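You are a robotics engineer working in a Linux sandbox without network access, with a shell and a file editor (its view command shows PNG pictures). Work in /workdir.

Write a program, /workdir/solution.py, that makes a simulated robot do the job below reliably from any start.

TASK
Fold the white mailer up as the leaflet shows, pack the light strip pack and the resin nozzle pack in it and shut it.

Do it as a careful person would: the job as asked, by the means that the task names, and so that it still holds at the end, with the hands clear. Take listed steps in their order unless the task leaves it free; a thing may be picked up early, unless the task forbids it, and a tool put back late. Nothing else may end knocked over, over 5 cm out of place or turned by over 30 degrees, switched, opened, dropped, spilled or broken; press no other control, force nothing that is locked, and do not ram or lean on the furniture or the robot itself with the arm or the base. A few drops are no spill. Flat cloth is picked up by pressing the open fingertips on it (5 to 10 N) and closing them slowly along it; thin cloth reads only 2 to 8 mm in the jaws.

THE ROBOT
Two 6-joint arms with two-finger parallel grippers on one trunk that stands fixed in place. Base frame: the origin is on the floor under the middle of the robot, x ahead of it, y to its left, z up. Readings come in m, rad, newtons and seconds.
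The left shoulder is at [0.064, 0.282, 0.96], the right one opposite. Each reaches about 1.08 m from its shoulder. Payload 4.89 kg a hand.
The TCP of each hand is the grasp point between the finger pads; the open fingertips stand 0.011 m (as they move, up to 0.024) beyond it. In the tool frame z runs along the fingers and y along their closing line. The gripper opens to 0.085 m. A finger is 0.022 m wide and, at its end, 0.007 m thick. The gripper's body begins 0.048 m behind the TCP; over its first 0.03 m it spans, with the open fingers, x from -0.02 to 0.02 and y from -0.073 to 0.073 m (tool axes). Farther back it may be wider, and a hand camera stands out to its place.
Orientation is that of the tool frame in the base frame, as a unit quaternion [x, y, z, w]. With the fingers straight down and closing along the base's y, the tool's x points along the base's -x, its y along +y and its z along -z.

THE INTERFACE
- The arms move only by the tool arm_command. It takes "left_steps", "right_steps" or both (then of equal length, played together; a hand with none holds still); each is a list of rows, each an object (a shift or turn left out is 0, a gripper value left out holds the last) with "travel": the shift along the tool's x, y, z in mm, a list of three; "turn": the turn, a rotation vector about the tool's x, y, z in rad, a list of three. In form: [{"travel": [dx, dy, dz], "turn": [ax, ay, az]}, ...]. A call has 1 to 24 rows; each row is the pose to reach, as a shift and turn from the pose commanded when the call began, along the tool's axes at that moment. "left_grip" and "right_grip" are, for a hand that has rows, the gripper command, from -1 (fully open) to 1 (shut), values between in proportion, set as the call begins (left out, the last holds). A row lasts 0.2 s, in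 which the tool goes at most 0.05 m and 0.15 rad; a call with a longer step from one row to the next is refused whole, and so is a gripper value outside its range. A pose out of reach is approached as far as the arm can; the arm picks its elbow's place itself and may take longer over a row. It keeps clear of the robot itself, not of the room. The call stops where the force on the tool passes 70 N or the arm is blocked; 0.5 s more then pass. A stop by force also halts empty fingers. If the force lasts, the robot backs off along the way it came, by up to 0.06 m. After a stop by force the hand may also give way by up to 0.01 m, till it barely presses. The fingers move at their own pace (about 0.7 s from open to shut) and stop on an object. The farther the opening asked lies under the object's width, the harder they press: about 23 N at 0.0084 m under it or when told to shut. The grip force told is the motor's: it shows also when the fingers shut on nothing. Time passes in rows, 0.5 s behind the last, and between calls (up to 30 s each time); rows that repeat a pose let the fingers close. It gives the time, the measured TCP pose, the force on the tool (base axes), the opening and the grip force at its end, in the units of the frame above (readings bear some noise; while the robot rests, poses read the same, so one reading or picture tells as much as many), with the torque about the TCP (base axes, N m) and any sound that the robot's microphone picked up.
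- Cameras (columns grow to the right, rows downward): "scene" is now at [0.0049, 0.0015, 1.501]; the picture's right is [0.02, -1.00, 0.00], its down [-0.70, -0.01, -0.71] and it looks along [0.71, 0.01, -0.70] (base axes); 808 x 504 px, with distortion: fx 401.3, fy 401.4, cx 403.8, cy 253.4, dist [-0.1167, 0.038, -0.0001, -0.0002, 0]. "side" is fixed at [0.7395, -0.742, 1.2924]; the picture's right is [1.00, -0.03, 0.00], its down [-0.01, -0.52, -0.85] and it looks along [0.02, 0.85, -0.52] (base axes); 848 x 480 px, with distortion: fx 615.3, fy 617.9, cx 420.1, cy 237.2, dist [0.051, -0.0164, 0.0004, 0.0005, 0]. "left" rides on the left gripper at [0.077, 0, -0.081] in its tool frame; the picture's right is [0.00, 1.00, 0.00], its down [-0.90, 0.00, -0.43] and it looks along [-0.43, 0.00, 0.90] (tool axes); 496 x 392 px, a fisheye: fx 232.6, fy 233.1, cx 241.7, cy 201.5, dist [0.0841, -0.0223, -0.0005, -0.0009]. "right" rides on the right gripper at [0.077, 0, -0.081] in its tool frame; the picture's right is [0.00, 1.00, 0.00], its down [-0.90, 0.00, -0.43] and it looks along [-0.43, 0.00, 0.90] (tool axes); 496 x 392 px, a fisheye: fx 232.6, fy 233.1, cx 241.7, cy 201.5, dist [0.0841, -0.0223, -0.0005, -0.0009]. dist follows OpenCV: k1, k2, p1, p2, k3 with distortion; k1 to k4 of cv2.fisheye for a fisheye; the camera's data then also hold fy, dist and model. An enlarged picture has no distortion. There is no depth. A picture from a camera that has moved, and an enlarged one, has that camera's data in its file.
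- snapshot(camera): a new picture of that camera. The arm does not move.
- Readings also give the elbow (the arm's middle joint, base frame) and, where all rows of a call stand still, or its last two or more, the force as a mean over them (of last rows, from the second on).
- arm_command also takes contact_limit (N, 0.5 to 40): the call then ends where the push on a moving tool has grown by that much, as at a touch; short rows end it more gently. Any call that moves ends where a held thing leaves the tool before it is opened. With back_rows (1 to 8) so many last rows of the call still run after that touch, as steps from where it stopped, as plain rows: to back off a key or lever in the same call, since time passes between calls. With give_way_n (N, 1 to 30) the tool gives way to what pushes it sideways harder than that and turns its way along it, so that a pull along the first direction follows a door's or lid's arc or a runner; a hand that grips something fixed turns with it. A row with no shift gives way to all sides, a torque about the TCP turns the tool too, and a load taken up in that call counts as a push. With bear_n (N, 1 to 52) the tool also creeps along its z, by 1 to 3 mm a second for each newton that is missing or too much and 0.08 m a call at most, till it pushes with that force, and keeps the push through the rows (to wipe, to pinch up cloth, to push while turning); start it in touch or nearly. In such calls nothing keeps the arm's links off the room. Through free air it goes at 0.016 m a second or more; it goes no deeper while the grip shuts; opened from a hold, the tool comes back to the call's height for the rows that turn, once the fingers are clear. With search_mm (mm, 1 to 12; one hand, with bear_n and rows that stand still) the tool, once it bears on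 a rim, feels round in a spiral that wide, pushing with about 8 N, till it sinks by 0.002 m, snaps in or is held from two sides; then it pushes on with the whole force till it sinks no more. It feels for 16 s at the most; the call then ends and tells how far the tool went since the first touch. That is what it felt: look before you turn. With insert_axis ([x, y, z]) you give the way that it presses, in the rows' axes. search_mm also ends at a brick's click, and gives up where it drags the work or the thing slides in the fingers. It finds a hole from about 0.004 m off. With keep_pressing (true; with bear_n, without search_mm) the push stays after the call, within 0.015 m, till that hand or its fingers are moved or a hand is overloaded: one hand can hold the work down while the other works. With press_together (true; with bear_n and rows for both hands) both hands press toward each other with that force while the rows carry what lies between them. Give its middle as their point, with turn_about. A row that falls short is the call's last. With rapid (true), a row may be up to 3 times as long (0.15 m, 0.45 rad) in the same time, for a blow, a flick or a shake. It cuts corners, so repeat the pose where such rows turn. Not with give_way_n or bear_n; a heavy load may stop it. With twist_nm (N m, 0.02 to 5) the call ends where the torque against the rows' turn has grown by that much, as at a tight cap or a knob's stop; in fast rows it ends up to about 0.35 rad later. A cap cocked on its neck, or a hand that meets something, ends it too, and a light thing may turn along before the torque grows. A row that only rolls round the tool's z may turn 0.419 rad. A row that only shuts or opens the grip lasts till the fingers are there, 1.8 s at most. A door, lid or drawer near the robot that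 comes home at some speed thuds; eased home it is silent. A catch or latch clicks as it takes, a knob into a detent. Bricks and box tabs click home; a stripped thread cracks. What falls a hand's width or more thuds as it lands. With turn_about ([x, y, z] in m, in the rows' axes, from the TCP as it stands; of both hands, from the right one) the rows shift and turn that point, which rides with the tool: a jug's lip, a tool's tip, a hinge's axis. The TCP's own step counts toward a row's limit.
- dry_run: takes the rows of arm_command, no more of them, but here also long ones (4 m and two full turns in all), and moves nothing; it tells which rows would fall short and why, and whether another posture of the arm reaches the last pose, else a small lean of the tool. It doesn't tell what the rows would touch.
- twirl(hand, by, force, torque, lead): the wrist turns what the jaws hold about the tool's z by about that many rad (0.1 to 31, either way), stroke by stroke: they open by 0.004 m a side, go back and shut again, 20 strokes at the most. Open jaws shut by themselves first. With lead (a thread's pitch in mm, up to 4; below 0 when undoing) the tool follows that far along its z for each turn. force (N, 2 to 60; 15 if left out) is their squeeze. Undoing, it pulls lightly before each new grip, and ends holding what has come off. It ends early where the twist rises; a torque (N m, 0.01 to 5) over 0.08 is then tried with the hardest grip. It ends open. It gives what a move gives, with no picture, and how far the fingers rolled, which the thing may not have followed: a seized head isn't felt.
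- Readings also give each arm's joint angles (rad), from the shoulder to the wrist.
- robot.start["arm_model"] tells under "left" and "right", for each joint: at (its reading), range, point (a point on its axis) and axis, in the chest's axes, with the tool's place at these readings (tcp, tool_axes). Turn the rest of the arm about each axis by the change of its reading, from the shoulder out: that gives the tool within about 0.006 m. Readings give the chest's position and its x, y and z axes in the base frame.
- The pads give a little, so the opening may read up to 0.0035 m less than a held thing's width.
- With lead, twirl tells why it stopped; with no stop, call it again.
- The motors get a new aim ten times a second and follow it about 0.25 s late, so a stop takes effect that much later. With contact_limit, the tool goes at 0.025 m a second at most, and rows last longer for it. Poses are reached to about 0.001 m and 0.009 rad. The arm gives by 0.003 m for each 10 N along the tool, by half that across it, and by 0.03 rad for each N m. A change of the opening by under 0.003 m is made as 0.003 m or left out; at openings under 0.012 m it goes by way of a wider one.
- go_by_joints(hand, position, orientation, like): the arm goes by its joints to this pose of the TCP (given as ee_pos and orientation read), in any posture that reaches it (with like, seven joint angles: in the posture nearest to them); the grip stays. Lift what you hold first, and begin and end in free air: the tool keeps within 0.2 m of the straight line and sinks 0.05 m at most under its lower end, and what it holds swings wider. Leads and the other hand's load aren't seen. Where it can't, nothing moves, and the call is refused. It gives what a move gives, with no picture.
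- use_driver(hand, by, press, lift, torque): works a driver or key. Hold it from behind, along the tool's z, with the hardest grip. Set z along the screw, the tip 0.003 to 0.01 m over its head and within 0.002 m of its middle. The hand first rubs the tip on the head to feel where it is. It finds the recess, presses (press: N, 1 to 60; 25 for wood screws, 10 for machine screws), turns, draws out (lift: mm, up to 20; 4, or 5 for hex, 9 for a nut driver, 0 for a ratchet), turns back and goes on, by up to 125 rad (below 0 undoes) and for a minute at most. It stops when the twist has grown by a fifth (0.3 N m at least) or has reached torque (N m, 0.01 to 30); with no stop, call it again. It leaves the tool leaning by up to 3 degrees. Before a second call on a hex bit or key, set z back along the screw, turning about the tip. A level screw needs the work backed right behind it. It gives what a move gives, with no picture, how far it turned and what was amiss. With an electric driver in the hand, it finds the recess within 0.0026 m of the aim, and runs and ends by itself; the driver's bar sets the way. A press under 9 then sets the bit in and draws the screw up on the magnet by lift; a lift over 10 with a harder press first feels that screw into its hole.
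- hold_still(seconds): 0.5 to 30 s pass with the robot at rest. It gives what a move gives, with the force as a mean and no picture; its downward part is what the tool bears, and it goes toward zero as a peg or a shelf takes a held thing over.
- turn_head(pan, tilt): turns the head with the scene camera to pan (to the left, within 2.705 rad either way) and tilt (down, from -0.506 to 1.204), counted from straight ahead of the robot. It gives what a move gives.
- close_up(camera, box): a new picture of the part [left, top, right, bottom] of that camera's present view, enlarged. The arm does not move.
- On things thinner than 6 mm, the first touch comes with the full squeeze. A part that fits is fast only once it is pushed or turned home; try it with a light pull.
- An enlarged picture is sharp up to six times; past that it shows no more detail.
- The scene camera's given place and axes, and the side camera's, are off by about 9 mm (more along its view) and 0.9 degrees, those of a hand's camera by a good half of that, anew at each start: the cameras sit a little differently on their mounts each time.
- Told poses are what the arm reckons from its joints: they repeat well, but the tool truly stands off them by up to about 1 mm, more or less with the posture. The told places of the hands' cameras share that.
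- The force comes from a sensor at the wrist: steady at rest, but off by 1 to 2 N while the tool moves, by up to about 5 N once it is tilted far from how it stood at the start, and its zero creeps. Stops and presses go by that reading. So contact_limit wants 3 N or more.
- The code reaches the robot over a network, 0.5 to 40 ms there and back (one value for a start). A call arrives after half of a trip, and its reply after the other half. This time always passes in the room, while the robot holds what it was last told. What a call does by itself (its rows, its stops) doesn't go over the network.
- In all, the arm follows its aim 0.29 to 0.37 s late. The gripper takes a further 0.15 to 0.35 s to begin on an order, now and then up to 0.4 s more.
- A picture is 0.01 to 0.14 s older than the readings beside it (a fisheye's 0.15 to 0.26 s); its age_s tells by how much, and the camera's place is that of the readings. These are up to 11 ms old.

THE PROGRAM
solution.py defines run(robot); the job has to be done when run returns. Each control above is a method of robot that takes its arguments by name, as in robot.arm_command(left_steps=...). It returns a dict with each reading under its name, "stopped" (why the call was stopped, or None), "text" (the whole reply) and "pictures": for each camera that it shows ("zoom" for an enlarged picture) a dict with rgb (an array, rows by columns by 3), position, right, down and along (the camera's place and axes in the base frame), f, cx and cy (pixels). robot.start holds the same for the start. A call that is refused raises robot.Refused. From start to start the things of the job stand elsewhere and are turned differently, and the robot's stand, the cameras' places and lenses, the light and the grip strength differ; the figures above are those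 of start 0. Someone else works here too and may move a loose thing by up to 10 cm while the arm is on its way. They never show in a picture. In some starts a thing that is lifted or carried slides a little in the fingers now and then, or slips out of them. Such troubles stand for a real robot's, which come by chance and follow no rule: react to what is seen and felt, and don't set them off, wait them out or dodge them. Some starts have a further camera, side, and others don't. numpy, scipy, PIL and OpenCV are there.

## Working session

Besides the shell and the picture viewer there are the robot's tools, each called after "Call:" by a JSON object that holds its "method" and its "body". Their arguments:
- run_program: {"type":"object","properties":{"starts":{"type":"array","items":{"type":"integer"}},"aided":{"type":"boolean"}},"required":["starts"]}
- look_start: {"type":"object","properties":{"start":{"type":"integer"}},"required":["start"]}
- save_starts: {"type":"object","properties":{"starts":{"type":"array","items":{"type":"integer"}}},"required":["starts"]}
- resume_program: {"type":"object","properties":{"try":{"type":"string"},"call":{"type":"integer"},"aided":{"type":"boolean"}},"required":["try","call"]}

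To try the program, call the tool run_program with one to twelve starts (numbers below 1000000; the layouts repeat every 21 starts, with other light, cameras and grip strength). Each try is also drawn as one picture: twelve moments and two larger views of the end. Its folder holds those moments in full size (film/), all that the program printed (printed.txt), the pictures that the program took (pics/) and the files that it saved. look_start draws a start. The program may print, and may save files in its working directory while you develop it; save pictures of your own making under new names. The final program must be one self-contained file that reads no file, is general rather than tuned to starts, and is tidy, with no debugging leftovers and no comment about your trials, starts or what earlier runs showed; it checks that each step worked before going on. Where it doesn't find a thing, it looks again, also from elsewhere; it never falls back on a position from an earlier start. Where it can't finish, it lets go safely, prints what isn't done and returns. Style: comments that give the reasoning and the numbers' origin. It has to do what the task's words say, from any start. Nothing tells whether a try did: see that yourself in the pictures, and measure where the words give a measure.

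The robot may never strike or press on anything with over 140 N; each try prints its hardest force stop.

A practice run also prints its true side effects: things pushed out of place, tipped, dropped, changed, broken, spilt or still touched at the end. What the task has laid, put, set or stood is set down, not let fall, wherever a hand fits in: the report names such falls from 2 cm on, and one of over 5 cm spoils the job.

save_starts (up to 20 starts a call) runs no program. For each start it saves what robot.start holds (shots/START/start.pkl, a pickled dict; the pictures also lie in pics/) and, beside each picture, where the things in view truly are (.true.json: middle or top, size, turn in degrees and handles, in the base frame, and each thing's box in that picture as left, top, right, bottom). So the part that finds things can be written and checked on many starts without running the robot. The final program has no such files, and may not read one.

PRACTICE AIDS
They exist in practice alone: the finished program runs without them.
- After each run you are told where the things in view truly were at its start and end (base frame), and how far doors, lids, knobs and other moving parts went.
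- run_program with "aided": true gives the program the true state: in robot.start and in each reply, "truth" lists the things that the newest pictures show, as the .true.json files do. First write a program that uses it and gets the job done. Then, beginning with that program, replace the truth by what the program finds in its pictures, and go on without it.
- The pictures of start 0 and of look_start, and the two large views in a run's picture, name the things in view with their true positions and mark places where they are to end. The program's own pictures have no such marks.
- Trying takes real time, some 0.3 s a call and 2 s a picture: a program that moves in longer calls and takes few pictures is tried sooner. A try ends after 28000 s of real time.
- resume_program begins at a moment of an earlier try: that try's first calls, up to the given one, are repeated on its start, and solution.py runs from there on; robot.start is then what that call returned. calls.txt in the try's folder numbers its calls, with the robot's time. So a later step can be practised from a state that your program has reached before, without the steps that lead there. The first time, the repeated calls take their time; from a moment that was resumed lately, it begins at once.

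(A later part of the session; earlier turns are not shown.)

```bash
cd /workdir && cat src/a_core.py && cat dev/aid.py && cat dev/m6.py
```

```text
import re

import cv2
import numpy as np
from scipy.spatial.transform import Rotation

U, V, Z = np.eye(3)
RIGHT, LEFT = 1, -1
HAND = {RIGHT: "right", LEFT: "left"}


class Trouble(Exception):
    """A step did not work and cannot be put right."""


def unit(v):
    return np.asarray(v, float) / np.linalg.norm(v)


def turn(axis, degrees):
    return Rotation.from_rotvec(unit(axis) * np.radians(degrees)).as_matrix()


def rotvec(matrix):
    return Rotation.from_matrix(matrix).as_rotvec()


def cos_sin(degrees):
    return np.cos(np.radians(degrees)), np.sin(np.radians(degrees))


def between(a, b, t):
    """The pose a fraction t of the way from pose a to pose b."""
    swing = Rotation.from_rotvec(rotvec(a[1].T @ b[1]) * t).as_matrix()
    return a[0] + (b[0] - a[0]) * t, a[1] @ swing


class Frame:
    """A frame lying on the table: origin in base mm, yaw of its u axis in degrees."""

    def __init__(self, origin, yaw):
        self.origin = np.array(origin, float)
        self.yaw = yaw
        self.axes = turn(Z, yaw)

    def point(self, local):
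        return self.origin + np.asarray(local, float) @ self.axes.T

    def local(self, point):
        return (np.asarray(point, float) - self.origin) @ self.axes

    def pose(self, local, side):
        """Poses are written for the right hand; the left hand gets their mirror image."""
        mirror = np.diag([side, 1, 1])
        return self.point(mirror @ local[0]), self.axes @ mirror @ local[1] @ np.diag([1, side, 1])

    def local_pose(self, pose, side):
        mirror = np.diag([side, 1, 1])
        return mirror @ self.local(pose[0]), mirror @ self.axes.T @ pose[1] @ np.diag([1, side, 1])


def attitude(out=0, back=0, spin=0):
    """Tool axes. At zero the fingers point down and close along u, the camera faces the robot.

    The hand spins about the vertical (camera outward), then leans back (+v) and outward (+u).
    """
    return turn(V, out) @ turn(U, -back) @ turn(Z, spin) @ np.column_stack([-V, -U, -Z])


def tip_depth(opening):
    """How far the fingertips stand beyond the TCP; they swing on 57.5 mm links."""
    return np.sqrt(57.5 ** 2 - (opening / 2 - 5.6) ** 2) - 33.2


def tips_at(point, axes, opening=0, across=0):
    """The pose that puts the fingertips' middle (or a point `across` from it) at `point`."""
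    return np.asarray(point, float) - axes @ [0, across, tip_depth(opening)], axes


def fingertip(opening):
    """Corners of the pad and its backing, measured from the middle between the fingertips.

    Shut, both fingers count as one; open, only the inboard finger does the work.
    """
    half = np.array([(i * x, opening / 2 + y, z) for i in (1, -1)
                     for x, y, z in ((11, 0, 0), (11, 6.5, 0), (7.5, 10, -6), (7.5, 12.5, -10))])
    return half if opening else np.vstack([half, half * [1, -1, 1]])


def touching(point, push, axes, opening=0):
    """The pose in which the fingertip, pushing along `push`, meets the card at `point`.

    `point` lies in the card's mid-plane. The leading corners are averaged softly, so that
    the pose does not jump where one corner takes over from another.
    """
    corners = fingertip(opening) @ axes.T
    lead = corners @ push
    weights = np.exp((lead - lead.max()) / 2)
    contact = weights @ corners / weights.sum()
    return tips_at(point - contact - push * (lead.max() - contact @ push + CARD / 2), axes, opening)


class Hands:
    """Moves both hands through poses given in the base frame (mm)."""

    def __init__(self, robot):
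        self.robot = robot
        self.reply = robot.start
        self.clicks = 0
        self.aim = {side: self.pose(side) for side in HAND}

    def read(self, side, name):
        return self.reply[f"{HAND[side]}_{name}"]

    def pose(self, side):
        return (np.array(self.read(side, "ee_pos")) * 1000,
                Rotation.from_quat(self.read(side, "orientation")).as_matrix())

    def opening(self, side):
        return self.read(side, "grip_width") * 1000

    def force(self, side):
        return np.array(self.reply.get(f"{HAND[side]}_mean force", self.read(side, "ft_force")))

    def wait(self, seconds):
        self.reply = self.robot.hold_still(seconds=seconds)

    def call(self, rows, openings, options):
        """One arm_command. Returns why it stopped, or None."""
        arguments = dict(options)
        for side, poses in rows.items():
            origin, axes = self.aim[side]
            arguments[f"{HAND[side]}_steps"] = [
                {"travel": (axes.T @ (p - origin)).tolist(), "turn": rotvec(axes.T @ r).tolist()}
                for p, r in poses]
            if side in openings:
                arguments[f"{HAND[side]}_grip"] = float(np.clip(1 - openings[side] / 42.5, -1, 1))
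        self.reply = self.robot.arm_command(**arguments)
        self.clicks += len(re.findall("click", "".join(re.findall("heard:.*", self.reply["text"]))))
        why = self.reply["stopped"] or ("out of reach" if "out of reach" in self.reply["text"] else None)
        for side, poses in rows.items():
            if why and "row's line" in why:
                row = int(re.search(r"row (\d+)", why).group(1))
                a, b = ([self.aim[side]] + poses)[row - 1:row + 1]
                way = b[0] - a[0]
                along = (self.pose(side)[0] - a[0]) @ way / max(way @ way, 1e-9)
                self.aim[side] = a[0] + along * way, between(a, b, np.clip(along, 0, 1))[1]
            elif why:
                self.aim[side] = self.pose(side)
            elif "bear_n" in options:
                self.aim[side] = np.r_[poses[-1][0][:2], self.pose(side)[0][2]], poses[-1][1]
            else:
                self.aim[side] = poses[-1]
        return why

    def move(self, ways, openings=None, step=40, still=0, **options):
        """Runs the hands through their waypoints together. True if a contact_limit ended it."""
        rows = {side: [] for side in ways}
        last = {side: self.aim[side] for side in ways}
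        for i in range(max(map(len, ways.values()))):
            goal = {side: way[min(i, len(way) - 1)] for side, way in ways.items()}
            count = 1 + int(max(max(np.linalg.norm(goal[side][0] - last[side][0]) / step,
                                    np.linalg.norm(rotvec(last[side][1].T @ goal[side][1])) / 0.13)
                                for side in ways))
            for side in ways:
                rows[side] += [between(last[side], goal[side], (k + 1) / count) for k in range(count)]
            last = goal
        rows = {side: poses + poses[-1:] * still for side, poses in rows.items()}
        while any(rows.values()):
            why = self.call({side: poses[:24] for side, poses in rows.items()}, openings or {}, options)
            done = 24
            if why and "as much as was asked" in why:
                return True
            if why and "left the tool" in why:
                # Letting go of card that was only pressed on is reported in this way, too.
                done = int(re.search(r"row (\d+)", why).group(1))
                rest = {side: poses[done - 1:] for side, poses in rows.items()}
                return self.move(rest, openings, step + 1, **options)
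            if why == "out of reach": print('  !!', re.search(r"short by[^)]*", self.reply["text"]).group(0)); why = None
            if why:
                raise Trouble(f"a hand was stopped ({why})")
            rows = {side: poses[done:] for side, poses in rows.items()}
        return False


CARD = 2.8


np.set_printoptions(precision=1, suppress=True, linewidth=200)
SHORT={'front wall':'front','back wall':'back','lid':'lid','tuck flap':'tuck'}
for s_,n_ in (('right ','R'),('left ','L')):
    for a_,b_ in (('front ear','fe'),('back ear','be'),('lid wing','wing'),('outer wall','out'),('wall top','top'),('inner wall','in')): SHORT[s_+a_]=n_+b_
def t_angles(r):
    return {SHORT.get(t['name'].replace('white mailer ',''),t['name']):t['now'] for t in r.get('truth',[]) if 'now' in t}
def t_thing(r,name='white mailer'):
    for t in r.get('truth',[]):
        if t['name']==name: return t
def t_frame(r):
    m=t_thing(r); return Frame([m['centre'][0]*1000,m['centre'][1]*1000,730],m['yaw'])
def _log(self,tag,side=RIGHT,box=None):
    H=self.hands; p,R=self.box.local_pose(H.pose(side),side); w=H.opening(side)
    F=self.box.axes.T@H.force(side)*[side,1,1]
    r=H.robot.close_up(camera='scene',box=box or self.view())
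    m=t_thing(r); A=t_angles(r); self.A=A
    d='' if m is None else ' box %s %.0f t%s'%(self.box.local(np.array(m['centre'])*1000).round().astype(int),m['yaw']-self.box.yaw,m['tilt'])
    old=getattr(self,'seen',{}); ch=' '.join(f'{k}={v:.0f}' for k,v in A.items() if abs(v-old.get(k,0))>=0.8)
    self.seen={**old,**{k:v for k,v in A.items() if abs(v-old.get(k,0))>=0.8}}
    print(f"{tag}: t={H.reply['time_s']:.0f}",(p+R@[0,0,tip_depth(w)]).round().astype(int),'F',F.round().astype(int),'w%.0f'%w+d,ch,flush=True)
    self.truth=r
def _view(self):
    c=self.hands.robot.snapshot(camera='scene')['pictures']['scene'] if not hasattr(self,'cam0') else self.cam0
    self.cam0=c
    P=self.box.point([0,10,50])/1000-c['position']; x=c['cx']+c['f']*(P@c['right'])/(P@c['along']); y=c['cy']+c['f']*(P@c['down'])/(P@c['along'])
    return [int(x-100),int(y-75),int(x+100),int(y+55)]
def _look(self):
    r=self.hands.robot.snapshot(camera='scene'); self.box=t_frame(r); self.A=t_angles(r); self.truth=r
Job.log=_log; Job.view=_view; Job.look=_look
_call=Hands.call
def _logged_call(self,rows,openings,options):
    why=_call(self,rows,openings,options)
    if 'ound' in self.reply['text'] or 'click' in self.reply['text']: print('   ',[l for l in self.reply['text'].split('\n') if 'ound' in l or 'click' in l])
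    with open('calls.log','a') as f:
        extra=[l for l in self.reply['text'].split('\n') if not re.match(r'(left_|right_|time_s|chest|head|truth)',l)]
        f.write('t=%.1f %s n=%d %s %s e=%s | %s\n'%(self.reply['time_s'],list(rows),len(next(iter(rows.values()))),openings,{k:v for k,v in options.items() if k!='insert_axis'},[(self.pose(s)[0]-self.aim[s][0]).round(1).tolist() for s in rows],' '.join(extra)[:400]))
    return why
Hands.call=_logged_call
def t_pack(j,name):
    r=j.hands.robot.snapshot(camera='scene'); t=t_thing(r,name)
    yaw=(t['yaw']-90+90+90)%180-90-90   # v axis along the pack, pointing away from the robot
    return Frame([t['centre'][0]*1000,t['centre'][1]*1000,730],yaw)
def t_packs(j):
    r=j.hands.robot.snapshot(camera='scene')
    print([(t['name'][:5],j.box.local(np.array(t['centre'])*1000).round(1).tolist(),t['yaw'],t['tilt']) for t in r['truth'] if t['name'].endswith('pack')])

def run(robot):
    j=Job(robot); j.look()
    j.go(LEFT,j.here(LEFT,(150,0,0)))
    j.pick(t_pack(j,'light strip pack')); j.place(19); j.look(); j.nudge(); 
    j.pick(t_pack(j,'resin nozzle pack')); t_packs(j); j.look(); j.place(-20); j.go(RIGHT,j.here(RIGHT,(220,0,50))); t_packs(j); j.look()
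    j.hold_tuck(LEFT,j.A['lid']); j.look(); j.wing(RIGHT); j.drop_tuck(LEFT); j.look()
    j.hold_tuck(RIGHT,j.A.get('lid',-8)); j.look(); j.wing(LEFT)
```

```bash
cd /workdir && cat src/c_stages.py
```

```text
class Job:
    def __init__(self, robot):
        self.hands = Hands(robot)
        self.box = None

    # ---- moves in the mailer's frame; u counts toward the side of the hand that moves

    def go(self, side, *poses, opening=None, **options):
        way = [self.box.pose(pose, side) for pose in poses] or [self.hands.aim[side]]
        return self.hands.move({side: way}, None if opening is None else {side: opening}, **options)

    def here(self, side, shift=(0, 0, 0)):
        point, axes = self.box.local_pose(self.hands.aim[side], side)
        return point + shift, axes

    def bear(self, side, force, *poses, **options):
        down = self.hands.aim[side][1].T @ -Z
        self.go(side, *poses, bear_n=force, insert_axis=down.tolist(), **options)

    def travel(self, side, pose, opening, height=200):
        """Up, across and down again."""
        start = self.here(side)
        lifted = [(np.array([p[0], p[1], max(p[2], height)]), r) for p, r in (start, pose)]
        self.go(side, lifted[0])
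        self.go(side, lifted[1], pose, opening=opening)

    def hold(self, side, u, v, axes, opening, force=30, height=200):
        self.travel(side, tips_at((u, v, 12), axes, opening), opening, height)
        self.press(side, force)

    def press(self, side, force):
        if not self.go(side, self.here(side, (0, 0, -18)), step=3, contact_limit=6):
            raise Trouble("the holding hand found nothing to press on")
        self.bear(side, force, still=8, keep_pressing=True)

    def let_go(self, side):
        self.go(side, self.here(side, (0, 0, 35)), step=10)
        self.hands.aim[side] = self.hands.pose(side)

    def reach_under(self, side, u, edge):
        """Brings the shut fingers under card that overhangs the table up to v = edge."""
        axes = attitude(out=30, back=-35)
        self.travel(side, touching(np.array([u, edge - 20, -24]), Z, axes), 0)
        self.go(side, touching(np.array([u, edge + 12, -24]), Z, axes), step=15)

    # ---- step 2

    def crease_back(self):
        self.hold(LEFT, 40, 90, attitude(out=10, spin=90), 24, force=20)

        def under(angle):
            c, s = cos_sin(angle)
            return touching(np.array([35, 54 - 152 * c, 1.4 + 152 * s]), s * V + c * Z,
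                            attitude(out=30, back=-35))

        self.reach_under(RIGHT, 35, -113)
        self.go(RIGHT, *[under(a) for a in np.linspace(0, 75, 12)], step=12, still=5)
        self.log('base up', RIGHT)
        self.go(RIGHT, *[under(a) for a in np.linspace(75, 20, 6)], step=20)
        self.go(RIGHT, self.here(RIGHT, (0, -45, 0)))
        self.let_go(LEFT)
        self.go(LEFT, self.here(LEFT, (80, 0, 140)))
        self.log('base rests', RIGHT)
        arc = [tips_at((32, 54 - 42 * c + 11, 3 + 42 * s), attitude(), 60) for c, s in map(cos_sin, (60, 45, 30, 12))]
        self.travel(RIGHT, (arc[0][0] + 40 * Z, attitude()), 60, height=220)
        self.go(RIGHT, *arc, step=6)
        self.press(RIGHT, 28)
        self.log('back creased', RIGHT)

    def overbend(self, side, push, end, top):
        """Bends a wall on from 130 degrees until the fingertip, as measured, holds it at `top`."""
        asked = 130
        for _ in range(5):
            point, axes = self.box.local_pose(self.hands.pose(side), side)
            corners = point + axes @ [0, 0, tip_depth(0)] + fingertip(0) @ axes.T
            outward, up = end * corners[:, 1] - 54, corners[:, 2] - 1.4
            reached = np.degrees(np.arctan2(up, outward) + 1.4 / np.hypot(up, outward)).max()
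            if reached > top - 0.7 or np.linalg.norm(self.hands.force(side)) > 30:
                break
            way = np.linspace(asked, asked + (top - reached) * 1.2, 4)
            self.go(side, *map(push, way[1:]), step=3, still=3)
            asked = way[-1]
        self.log('over %.1f %.1f' % (asked, reached), side)
        self.hands.wait(12)
        self.go(side, *map(push, np.linspace(asked, 74, 14)), step=15)
        self.log('rests', side)

    def front_wall(self, top=154):
        def push(angle):
            c, s = cos_sin(angle)
            return touching(np.array([35, -54 - 45 * c, 1.4 + 45 * s]), s * V + c * Z,
                            attitude(out=30, back=np.interp(angle, (30, 130), (-35, -15))))

        self.reach_under(LEFT, 35, -113)
        self.go(LEFT, *map(push, np.linspace(0, 130, 14)), step=8, still=2)
        self.overbend(LEFT, push, -1, top)
        self.go(LEFT, self.here(LEFT, (20, -30, 30)), self.here(LEFT, (120, -30, 100)))
        self.let_go(RIGHT)
        self.go(RIGHT, self.here(RIGHT, (0, 0, 60)), self.here(RIGHT, (100, 0, 100)))

    def back_wall(self, top=153):
        def push(angle, u=50):
            c, s = cos_sin(angle)
            radius = np.interp(angle, (45, 85, 130), (180, 145, 70))
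            return touching(np.array([u, 54 + radius * c, 1.4 + radius * s]), -s * V + c * Z,
                            attitude(out=np.interp(angle, (110, 145), (58, 35)),
                                     back=np.interp(angle, (30, 70, 100), (-10, 22, 10))))

        self.travel(RIGHT, push(18, 130), 0)
        self.go(RIGHT, push(18), step=20)
        self.go(RIGHT, *[push(a) for a in np.linspace(18, 130, 20)], step=12, still=2)
        self.overbend(RIGHT, push, 1, top)
        self.go(RIGHT, self.here(RIGHT, (120, 0, 20)))

    # ---- step 3

    def ear(self, side, end, top=150):
        def push(angle):
            c, s = cos_sin(angle)
            radius = np.interp(angle, (70, 110), (42, 36))
            if end < 0:
                axes = attitude(out=np.interp(angle, (0, 90, 140), (15, 25, 20)),
                                back=np.interp(angle, (0, 90, 140), (-15, -5, 5)))
            else:
                axes = attitude(out=np.interp(angle, (40, 90, 140), (45, 32, 20)),
                                back=np.interp(angle, (0, 40, 90, 140), (12, 8, -7, -17)))
            point, axes = touching(np.array([84.8 + radius * c, end * (54 - radius * s), 10]),
                                   -s * U - end * c * V, axes)
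            lowest = (point + axes @ [0, 0, tip_depth(0)] + fingertip(0) @ axes.T)[:, 2].min()
            return point + Z * (6 - lowest), axes

        start = push(-48)
        self.travel(side, (start[0] + [50, 0, 30], start[1]), 0, height=130)
        self.go(side, start, step=20)
        self.go(side, *[push(a) for a in np.linspace(-48, 40, 6)], step=6)
        self.go(side, *[push(a) for a in np.linspace(40, 90, 5)], step=6)
        self.go(side, *[push(a) for a in np.linspace(90, top, 6)], step=5, still=3)
        self.hands.wait(5)
        self.log('ear over', side)
        self.go(side, *[push(a) for a in np.linspace(top, 60, 8)], step=8)
        self.go(side, self.here(side, (50, 0, 40)))
        self.log('ear rests', side)

    # ---- steps 4 and 5

    def raise_side(self, side):
        def push(angle):
            c, s = cos_sin(angle)
            return touching(np.array([88.2 + 90 * c, np.interp(angle, (20, 60), (-38, -25)), 1.4 + 90 * s]),
                            -s * U + c * Z, attitude(out=30, back=-35))

        self.reach_under(side, 178, -50)
        self.go(side, *[push(a) for a in np.linspace(0, 50, 6)], step=10)
        self.log('side 50', side)
        self.go(side, *[push(a) for a in np.linspace(50, 93, 6)], step=6, still=10)
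        self.log('side up', side)
        self.go(side, *[push(a) for a in np.linspace(93, 35, 6)], step=15)
        self.go(side, self.here(side, (40, -50, 0)))
        self.log('side rests', side)

    def hold_ears(self, side):
        """Pinches the tips of both ears and presses them on the base: that squares both walls."""
        axes = attitude(back=-33)
        self.travel(side, tips_at((89, 8, 22), axes, 36), 36, height=130)
        self.go(side, tips_at((86, 8, 22), axes), opening=0, step=2, still=5)
        self.log('ears held', side)
        self.go(side, self.here(side, (0, 0, -18)), step=2, contact_limit=15)
        self.bear(side, 32, still=12, keep_pressing=True)
        self.log('ears down', side)

    def unclamp(self, side, opening=36):
        self.go(side, opening=opening, still=4)
        self.hands.aim[side] = self.hands.pose(side)
        point = self.here(side)[0]
        self.go(side, self.here(side, (0, 0, 25)), (np.r_[point[:2], 130], attitude(back=-15)), step=15)

    def lid_back(self, side):
        def push(angle):
            c, s = cos_sin(angle)
            return touching(np.array([50, 54 + 85 * c, 60.6 + 85 * s]), s * V - c * Z, attitude(out=25, back=-25))

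        self.travel(side, push(108), 0, height=150)
        self.go(side, *map(push, np.linspace(108, 60, 6)), step=10, still=10)
        self.log('lid back', side)
        self.go(side, push(85), push(108))
        self.log('lid rests', side)

    def roll_side(self, side, opening=40, lean=-38):
        def push(angle):
            """`angle` counts on from the outer wall's 90 degrees through both top creases."""
            outer, roll = min(angle, 90), max(angle - 90, 0)
            place = np.array([88.2, 10, 1.4])
            for length, slope in ((58.9, outer), (7, outer + roll / 2),
                                  (np.interp(roll, (0, 90, 120, 135), (36, 30, 35, 44)), outer + roll)):
                c, s = cos_sin(slope)
                place = place + length * np.array([c, 0, s])
            out = np.interp(angle, (40, 90, 135, 180, 210, 225), (58, 50, 40, 25, 15, 8))
            return touching(place, -s * U + c * Z, attitude(out=out, back=lean), opening)

        start = push(30)
        self.travel(side, (start[0] + [45, 0, 20], start[1]), opening, height=170)
        self.go(side, start, step=20)
        for a, b in ((30, 90), (90, 135), (135, 180), (180, 225)):
            self.go(side, *[push(a) for a in np.linspace(a, b, 5)], step=7, still=2)
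            self.log('roll %d' % b, side)
        self.latch(side, opening, lean)

    def latch(self, side, opening=40, lean=-38):
        axes = attitude(back=lean)
        self.go(side, tips_at((89.6 - opening / 2, 18, 20), axes, opening), step=4, still=2)
        self.log('down', side)
        self.go(side, tips_at((79, 18, 19), axes, 22), opening=22, step=3, still=2)
        self.log('22', side)
        self.go(side, tips_at((84.7, 18, 25), axes, 12), opening=12, step=3, still=4)
        self.log('loose', side)
        self.go(side, self.here(side, (0, 0, -18)), step=2, contact_limit=6)
        self.log('touch', side)
        for width in (9.3, 8.5, 10, 9):
            self.go(side, opening=width, still=6)
            heard = "click" in self.hands.reply["text"]
            self.log('w %.1f g%.1f' % (width, self.hands.read(side, 'grip_force')), side)
            self.bear(side, 25, still=10)
            heard |= "click" in self.hands.reply["text"]
            self.log('bear', side)
            if heard:
                break
            self.bear(side, 5, opening=13, still=8)

    def carry(self, side, goal):
        self.go(side, opening=36, still=4)
        self.hands.aim[side] = self.hands.pose(side)
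        self.go(side, self.here(side, (0, -4, 5)), opening=0, still=4)
        pose = self.here(side)
        self.box = goal
        self.go(side, pose, step=12, still=2)
        self.unclamp(side)

    # ---- the packs

    def pick(self, pack):
        """`pack` is a frame whose v axis runs along the pack."""
        axes = attitude(back=-15)
        over, grip = (pack.pose(tips_at((0, 3, z), axes, 48), RIGHT) for z in (70, 9))
        self.travel(RIGHT, self.box.local_pose(over, RIGHT), 72, height=120)
        self.hands.move({RIGHT: [grip]}, step=15)
        for width in (46,):
            self.go(RIGHT, opening=width, still=6)
            self.log('grip %.1f %.1f' % (self.hands.opening(RIGHT), self.hands.read(RIGHT, 'grip_force')))
        self.go(RIGHT, self.here(RIGHT, (0, 0, 25)), step=8, still=3)
        self.log('lifted %s' % self.hands.force(RIGHT))

    def place(self, u):
        axes = attitude(back=-15)
        self.go(RIGHT, tips_at((165, 0, 34), axes, 48), step=25)
        self.go(RIGHT, tips_at((165, 0, 84), axes, 48), tips_at((u, 3, 84), axes, 48), step=20)
        self.go(RIGHT, tips_at((u, 7, 18), axes, 48), step=12)
        self.go(RIGHT, self.here(RIGHT, (0, 0, -10)), step=2, contact_limit=4)
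        self.log('set down')
        self.go(RIGHT, opening=53, still=4)
        self.go(RIGHT, self.here(RIGHT, (0, 0, 70)), step=12)
        self.log('placed')

    def nudge(self):
        axes = attitude(back=-15)
        self.go(RIGHT, tips_at((-24, 7, 80), axes), opening=0, still=2)
        self.go(RIGHT, tips_at((-24, 7, 9), axes), step=15)
        self.go(RIGHT, tips_at((11, 7, 9), axes), step=5, still=2)
        self.go(RIGHT, tips_at((6, 7, 12), axes), tips_at((6, 7, 90), axes), step=15)
        self.log('nudged')

    # ---- steps 6 and 7

    def on_lid(self, pose, angle):
        """A pose written for the upright lid, carried along as the lid closes by `angle`."""
        hinge, swing = np.array([0, 54, 60.6]), turn(U, angle)
        return hinge + swing @ (pose[0] - hinge), swing @ pose[1]

    def hold_tuck(self, side, lid, u=-20):
        axes = attitude(spin=90)
        grip = tips_at((u, 54, 183), axes)
        astride = self.on_lid(grip, lid)[0], axes
        self.travel(side, (astride[0] + [0, 8, 45], axes), 70, height=astride[0][2] + 45)
        self.go(side, astride, step=15)
        self.go(side, opening=0, still=5)
        self.log('tuck held', side)
        self.go(side, *[(self.on_lid(grip, a)[0], axes) for a in np.linspace(lid, 0, 4)], step=8)
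        self.bear(side, 12, still=6, keep_pressing=True)
        self.log('lid upright', side)

    def drop_tuck(self, side):
        self.go(side, opening=50, still=4)
        self.hands.aim[side] = self.hands.pose(side)
        self.go(side, self.here(side, (0, 0, 60)), self.here(side, (200, -60, 70)))

    def wing(self, side, top=152):
        def push(angle):
            c, s = cos_sin(angle)
            axes = turn(Z, np.interp(angle, (0, 90, 150), (15, -15, -45))) @ attitude(out=65)
            return touching(np.array([77.1 + 36 * c, 54 - 36 * s, 118]), -s * U - c * V, axes)

        start = push(-40)
        self.travel(side, (start[0] + [60, 10, 20], start[1]), 0, height=170)
        self.go(side, start, step=20)
        self.go(side, *map(push, np.linspace(-40, 90, 10)), step=6)
        self.log('wing 90', side)
        self.go(side, *map(push, np.linspace(90, top, 6)), step=5, still=3)
        self.hands.wait(10)
        self.log('wing over', side)
        self.go(side, *map(push, np.linspace(top, 70, 8)), step=8)
        self.go(side, self.here(side, (70, -10, 20)))
        self.log('wing rests', side)
```

Call:
{"method": "resume_program", "body": {"try": "033_start18", "call": 292, "aided": true}}

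```text
start 18: the program crashed; ended at 508 s after 21 calls; force stops 1, the hardest at 70 N; side effects: mailer flap is still touched; mailer lid is still touched; picture: runs/034_start18/film.png
truly, at the start (base frame, m): white mailer middle [0.736, -0.046, 0.731], turned -88.0 degrees; light strip pack middle [0.85, -0.219, 0.738], turned 156.0 degrees; white mailer inside top [0.74, -0.046, 0.733], turned -88.0 degrees; resin nozzle pack middle [0.882, -0.322, 0.738], turned 66.0 degrees; white mailer left front ear middle [0.649, 0.059, 0.731], turned to -0.0 degrees (shut 90.0, open 0.0); white mailer left wall top middle [0.73, 0.105, 0.731], turned to 0.0 degrees (shut 90.0, open 0.0); white mailer left inner wall middle [0.728, 0.137, 0.731], turned to 0.0 degrees (shut 90.0, open 0.0); white mailer left outer wall middle [0.731, 0.072, 0.731], turned to -0.0 degrees (shut 90.0, open 0.0); white mailer front wall middle [0.652, -0.049, 0.731], turned to 0.0 degrees (shut 90.0, open 0.0); white mailer right inner wall middle [0.743, -0.229, 0.731], turned to 0.0 degrees (shut 90.0, open 0.0); white mailer right wall top middle [0.742, -0.197, 0.731], turned to 0.0 degrees (shut 90.0, open 0.0); white mailer left back ear middle [0.813, 0.066, 0.731], turned to 0.0 degrees (shut 90.0, open 0.0); white mailer right front ear middle [0.658, -0.158, 0.731], turned to -0.0 degrees (shut 90.0, open 0.0); white mailer right outer wall middle [0.74, -0.164, 0.731], turned to -0.0 degrees (shut 90.0, open 0.0); white mailer back wall middle [0.819, -0.043, 0.731], turned to -0.0 degrees (shut 90.0, open 0.0); white mailer right back ear middle [0.822, -0.151, 0.731], turned to 0.0 degrees (shut 90.0, open 0.0)
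truly, at the end (base frame, m): white mailer middle [0.627, 0.133, 0.732], turned -130.0 degrees; light strip pack middle [0.694, -0.021, 0.738], turned 180.0 degrees; white mailer inside top [0.63, 0.13, 0.734], turned -130.0 degrees; resin nozzle pack middle [0.882, -0.322, 0.738], turned 66.0 degrees; white mailer lid middle [0.661, 0.104, 0.843], turned to 7.5 degrees (shut 90.0, open 0.0); white mailer left lid wing middle [0.724, 0.18, 0.844], turned to 0.1 degrees (shut 90.0, open 0.0); white mailer left wall top middle [0.681, 0.198, 0.791], turned to 89.1 degrees (shut 90.0, open 0.0); white mailer right lid wing middle [0.594, 0.032, 0.843], turned to 11.0 degrees (shut 90.0, open 0.0); white mailer back wall middle [0.668, 0.099, 0.762], turned to 91.2 degrees (shut 90.0, open 0.0); white mailer left outer wall middle [0.683, 0.201, 0.762], turned to 89.5 degrees (shut 90.0, open 0.0); white mailer left inner wall middle [0.679, 0.195, 0.762], turned to 90.2 degrees (shut 90.0, open 0.0); white mailer left front ear middle [0.658, 0.218, 0.76], turned to 89.5 degrees (shut 90.0, open 0.0); white mailer right back ear middle [0.595, 0.049, 0.76], turned to 89.5 degrees (shut 90.0, open 0.0); white mailer right wall top middle [0.572, 0.068, 0.791], turned to 85.9 degrees (shut 90.0, open 0.0); white mailer tuck flap middle [0.651, 0.112, 0.92], turned to -0.2 degrees (shut 90.0, open 0.0); white mailer left back ear middle [0.704, 0.179, 0.76], turned to 89.5 degrees (shut 90.0, open 0.0)
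truly, parts that move: white mailer left front ear turns from 90 (shut) to 0 (open) degrees: -0 at the start, -0 to 90 on the way, 89.5 at the end; white mailer left wall top turns from 90 (shut) to 0 (open) degrees: 0 at the start, 0 to 99.5 on the way, 89.1 at the end; white mailer left inner wall turns from 90 (shut) to 0 (open) degrees: 0 at the start, 0 to 109.5 on the way, 90.2 at the end; white mailer left outer wall turns from 90 (shut) to 0 (open) degrees: -0 at the start, -0 to 90.4 on the way, 89.5 at the end; white mailer front wall turns from 90 (shut) to 0 (open) degrees: 0 at the start, 0 to 89.2 on the way, 89.2 at the end; white mailer right inner wall turns from 90 (shut) to 0 (open) degrees: 0 at the start, 0 to 93.4 on the way, 93.4 at the end; white mailer right wall top turns from 90 (shut) to 0 (open) degrees: 0 at the start, 0 to 86.1 on the way, 85.9 at the end; white mailer left back ear turns from 90 (shut) to 0 (open) degrees: 0 at the start, 0 to 89.5 on the way, 89.5 at the end
grip 47.6 4.4: t=492 [218 164   9] F [0 0 0] w48 box [0 0 1] 0 t0 Ltop=89 Rwing=7 Lout=90 Lin=90 Lfe=90 Rbe=90 Rout=90 Rtop=86 Rin=93 Rfe=90 back=89
lifted [ 0.7 -0.3 -1.7]: t=494 [218 164  34] F [ 0  1 -2] w48 box [0 0 1] 0 t0 lid=-15
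set down: t=503 [19  7 10] F [3 0 1] w48 box [-135  -46    2] -21 t0 Rwing=11 lid=8
placed: t=507 [19  6 81] F [ 1  0 -1] w54 box [-134  -50    2] -24 t0 lid=2
Traceback (most recent call last):
  File "solution.py", line 551, in run
    j.pick(t_pack(j,'light strip pack')); j.place(19); j.look(); j.nudge();
                                                                 ~~~~~~~^^
  File "solution.py", line 453, in nudge
    self.go(RIGHT, tips_at((-24, 7, 80), axes), opening=0, still=2)
    ~~~~~~~^^^^^^^^^^^^^^^^^^^^^^^^^^^^^^^^^^^^^^^^^^^^^^^^^^^^^^^^
  File "solution.py", line 198, in go
    return self.hands.move({side: way}, None if opening is None else {side: opening}, **options)
           ~~~~~~~~~~~~~~~^^^^^^^^^^^^^^^^^^^^^^^^^^^^^^^^^^^^^^^^^^^^^^^^^^^^^^^^^^^^^^^^^^^^^^
  File "solution.py", line 181, in move
    raise Trouble(f"a hand was stopped ({why})")
<run_path>.Trouble: a hand was stopped (stopped in row 4 (right hand): the force on the tool passed its limit at 70 N (the readings are from after the stop); the commanded pose is now the measured one)
```

View /workdir/runs/034_start18/film.png

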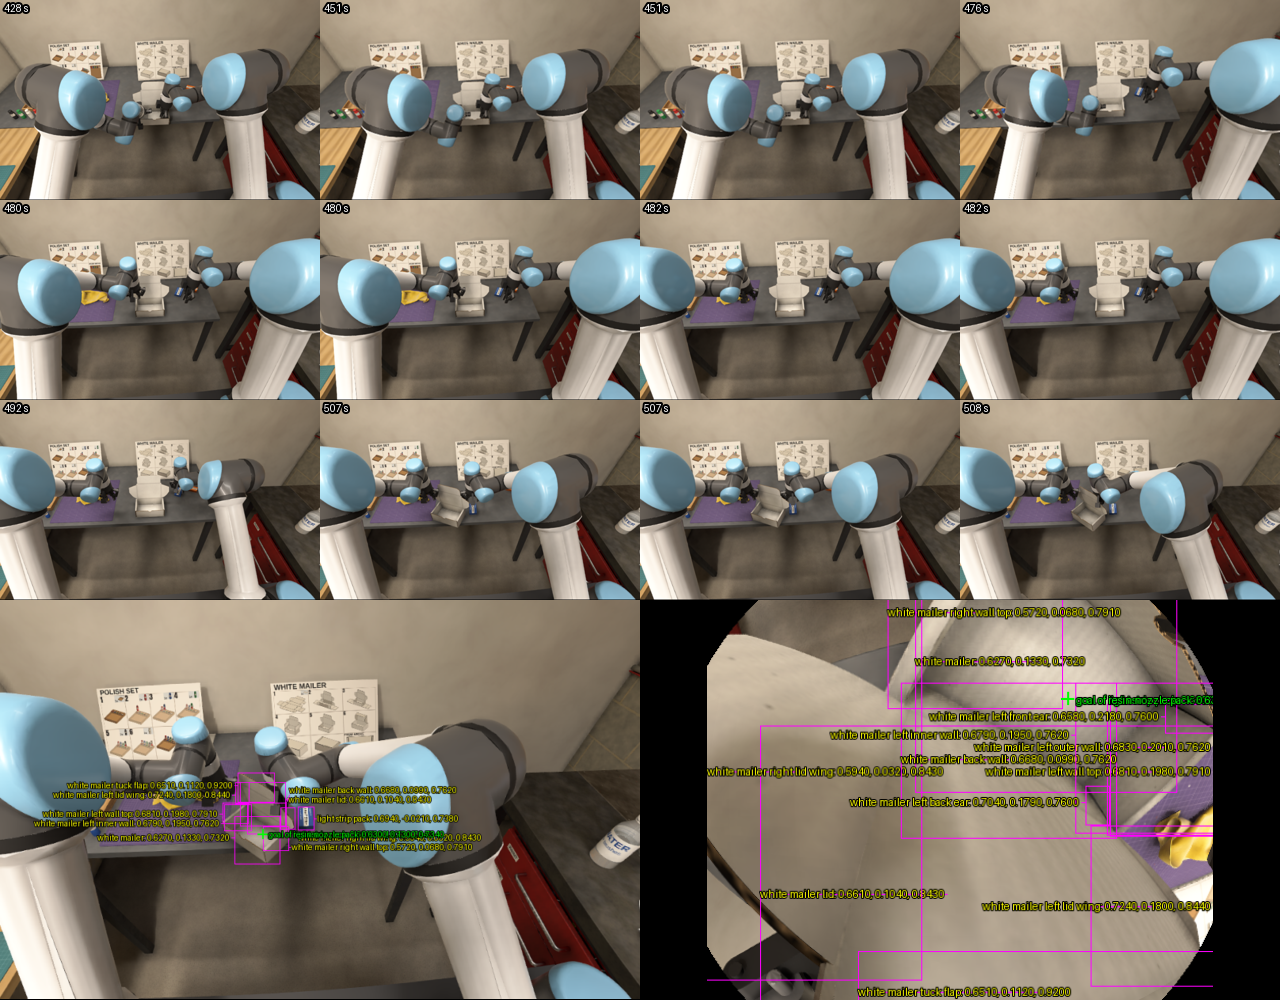

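```bash
cd /workdir && ls runs/034_start18 runs/034_start18/pics runs/034_start18/film; cat runs/034_start18/calls.log; tail -25 runs/034_start18/calls.txt | cut -c1-200
```

```text
runs/034_start18:
calls.log
calls.txt
film
film.png
pics
printed.txt
solution.py

runs/034_start18/film:
00_428s.png
01_451s.png
02_451s.png
03_476s.png
04_480s.png
05_480s.png
06_482s.png
07_482s.png
08_492s.png
09_507s.png
10_507s.png
11_508s.png

runs/034_start18/pics:
348_zoom.json
348_zoom.png
349_scene.json
349_scene.png
351_scene.json
351_scene.png
356_scene.json
356_scene.png
357_zoom.json
357_zoom.png
359_zoom.json
359_zoom.png
364_zoom.json
364_zoom.png
367_zoom.json
367_zoom.png
368_scene.json
368_scene.png
t=482.1 [-1] n=4 {} {} e=[[-0.3, 0.2, 0.5]] | left joints allow a turn about the tool's z of: [3.142, -2.967]
t=483.0 [1] n=1 {} {} e=[[0.0, 0.0, 0.0]] | right joints allow a turn about the tool's z of: [4.538, -1.396]
t=487.1 [1] n=17 {1: 72} {} e=[[0.6, 0.5, 0.3]] | right joints allow a turn about the tool's z of: [2.443, -3.491]
t=488.8 [1] n=5 {} {} e=[[0.2, 0.2, -0.1]] | right joints allow a turn about the tool's z of: [2.443, -3.491]
t=491.5 [1] n=7 {1: 46} {} e=[[0.2, 0.2, -0.2]] | right joints allow a turn about the tool's z of: [2.443, -3.491]
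t=493.7 [1] n=7 {} {} e=[[0.2, 0.3, 0.1]] | right joints allow a turn about the tool's z of: [2.443, -3.491]
t=495.8 [1] n=7 {} {} e=[[0.0, 0.1, 0.4]] | right joints allow a turn about the tool's z of: [2.793, -3.142]
t=498.7 [1] n=11 {} {} e=[[0.1, -0.7, 0.1]] | right joints allow a turn about the tool's z of: [2.618, -3.316]
t=500.6 [1] n=6 {} {} e=[[-0.3, -1.1, 0.7]] | right joints allow a turn about the tool's z of: [2.618, -3.316]
t=502.7 [1] n=6 {} {'contact_limit': 4} e=[[0.2, -0.8, 0.0]] | right joints allow a turn about the tool's z of: [2.618, -3.316] stopped in row 6 (right hand): the force on the tool changed by as much as was asked; the commanded pose now lies on the row's line, as far along as the tool got
t=504.8 [1] n=5 {1: 53} {} e=[[-0.2, -0.5, -0.2]] | right joints allow a turn about the tool's z of: [2.618, -3.316]
t=506.7 [1] n=6 {} {} e=[[-0.3, -0.2, 0.4]] | right joints allow a turn about the tool's z of: [2.618, -3.316]
t=508.1 [1] n=7 {1: 0} {} e=[[0.0, 0.0, 0.0]] | right joints allow a turn about the tool's z of: [2.269, -3.665] stops so far: 1, the hardest at 70 N stopped in row 4 (right hand): the force on the tool passed its limit at 70 N (the readings are from after the stop); the commanded pose is now the measured one
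289 478.2 s arm_command
290 480.3 s arm_command
291 480.3 s snapshot
292 480.4 s close_up
293 480.4 s snapshot
294 482.1 s arm_command
295 482.1 s snapshot
296 483.0 s arm_command
297 487.1 s arm_command
298 488.8 s arm_command
299 491.5 s arm_command
300 491.5 s snapshot
301 491.6 s close_up
302 493.7 s arm_command
303 493.7 s close_up
304 495.8 s arm_command
305 498.7 s arm_command
306 500.6 s arm_command
307 502.7 s arm_command
308 502.7 s close_up
309 504.8 s arm_command
310 506.7 s arm_command
311 506.7 s close_up
312 506.8 s snapshot
313 508.1 s arm_command
```

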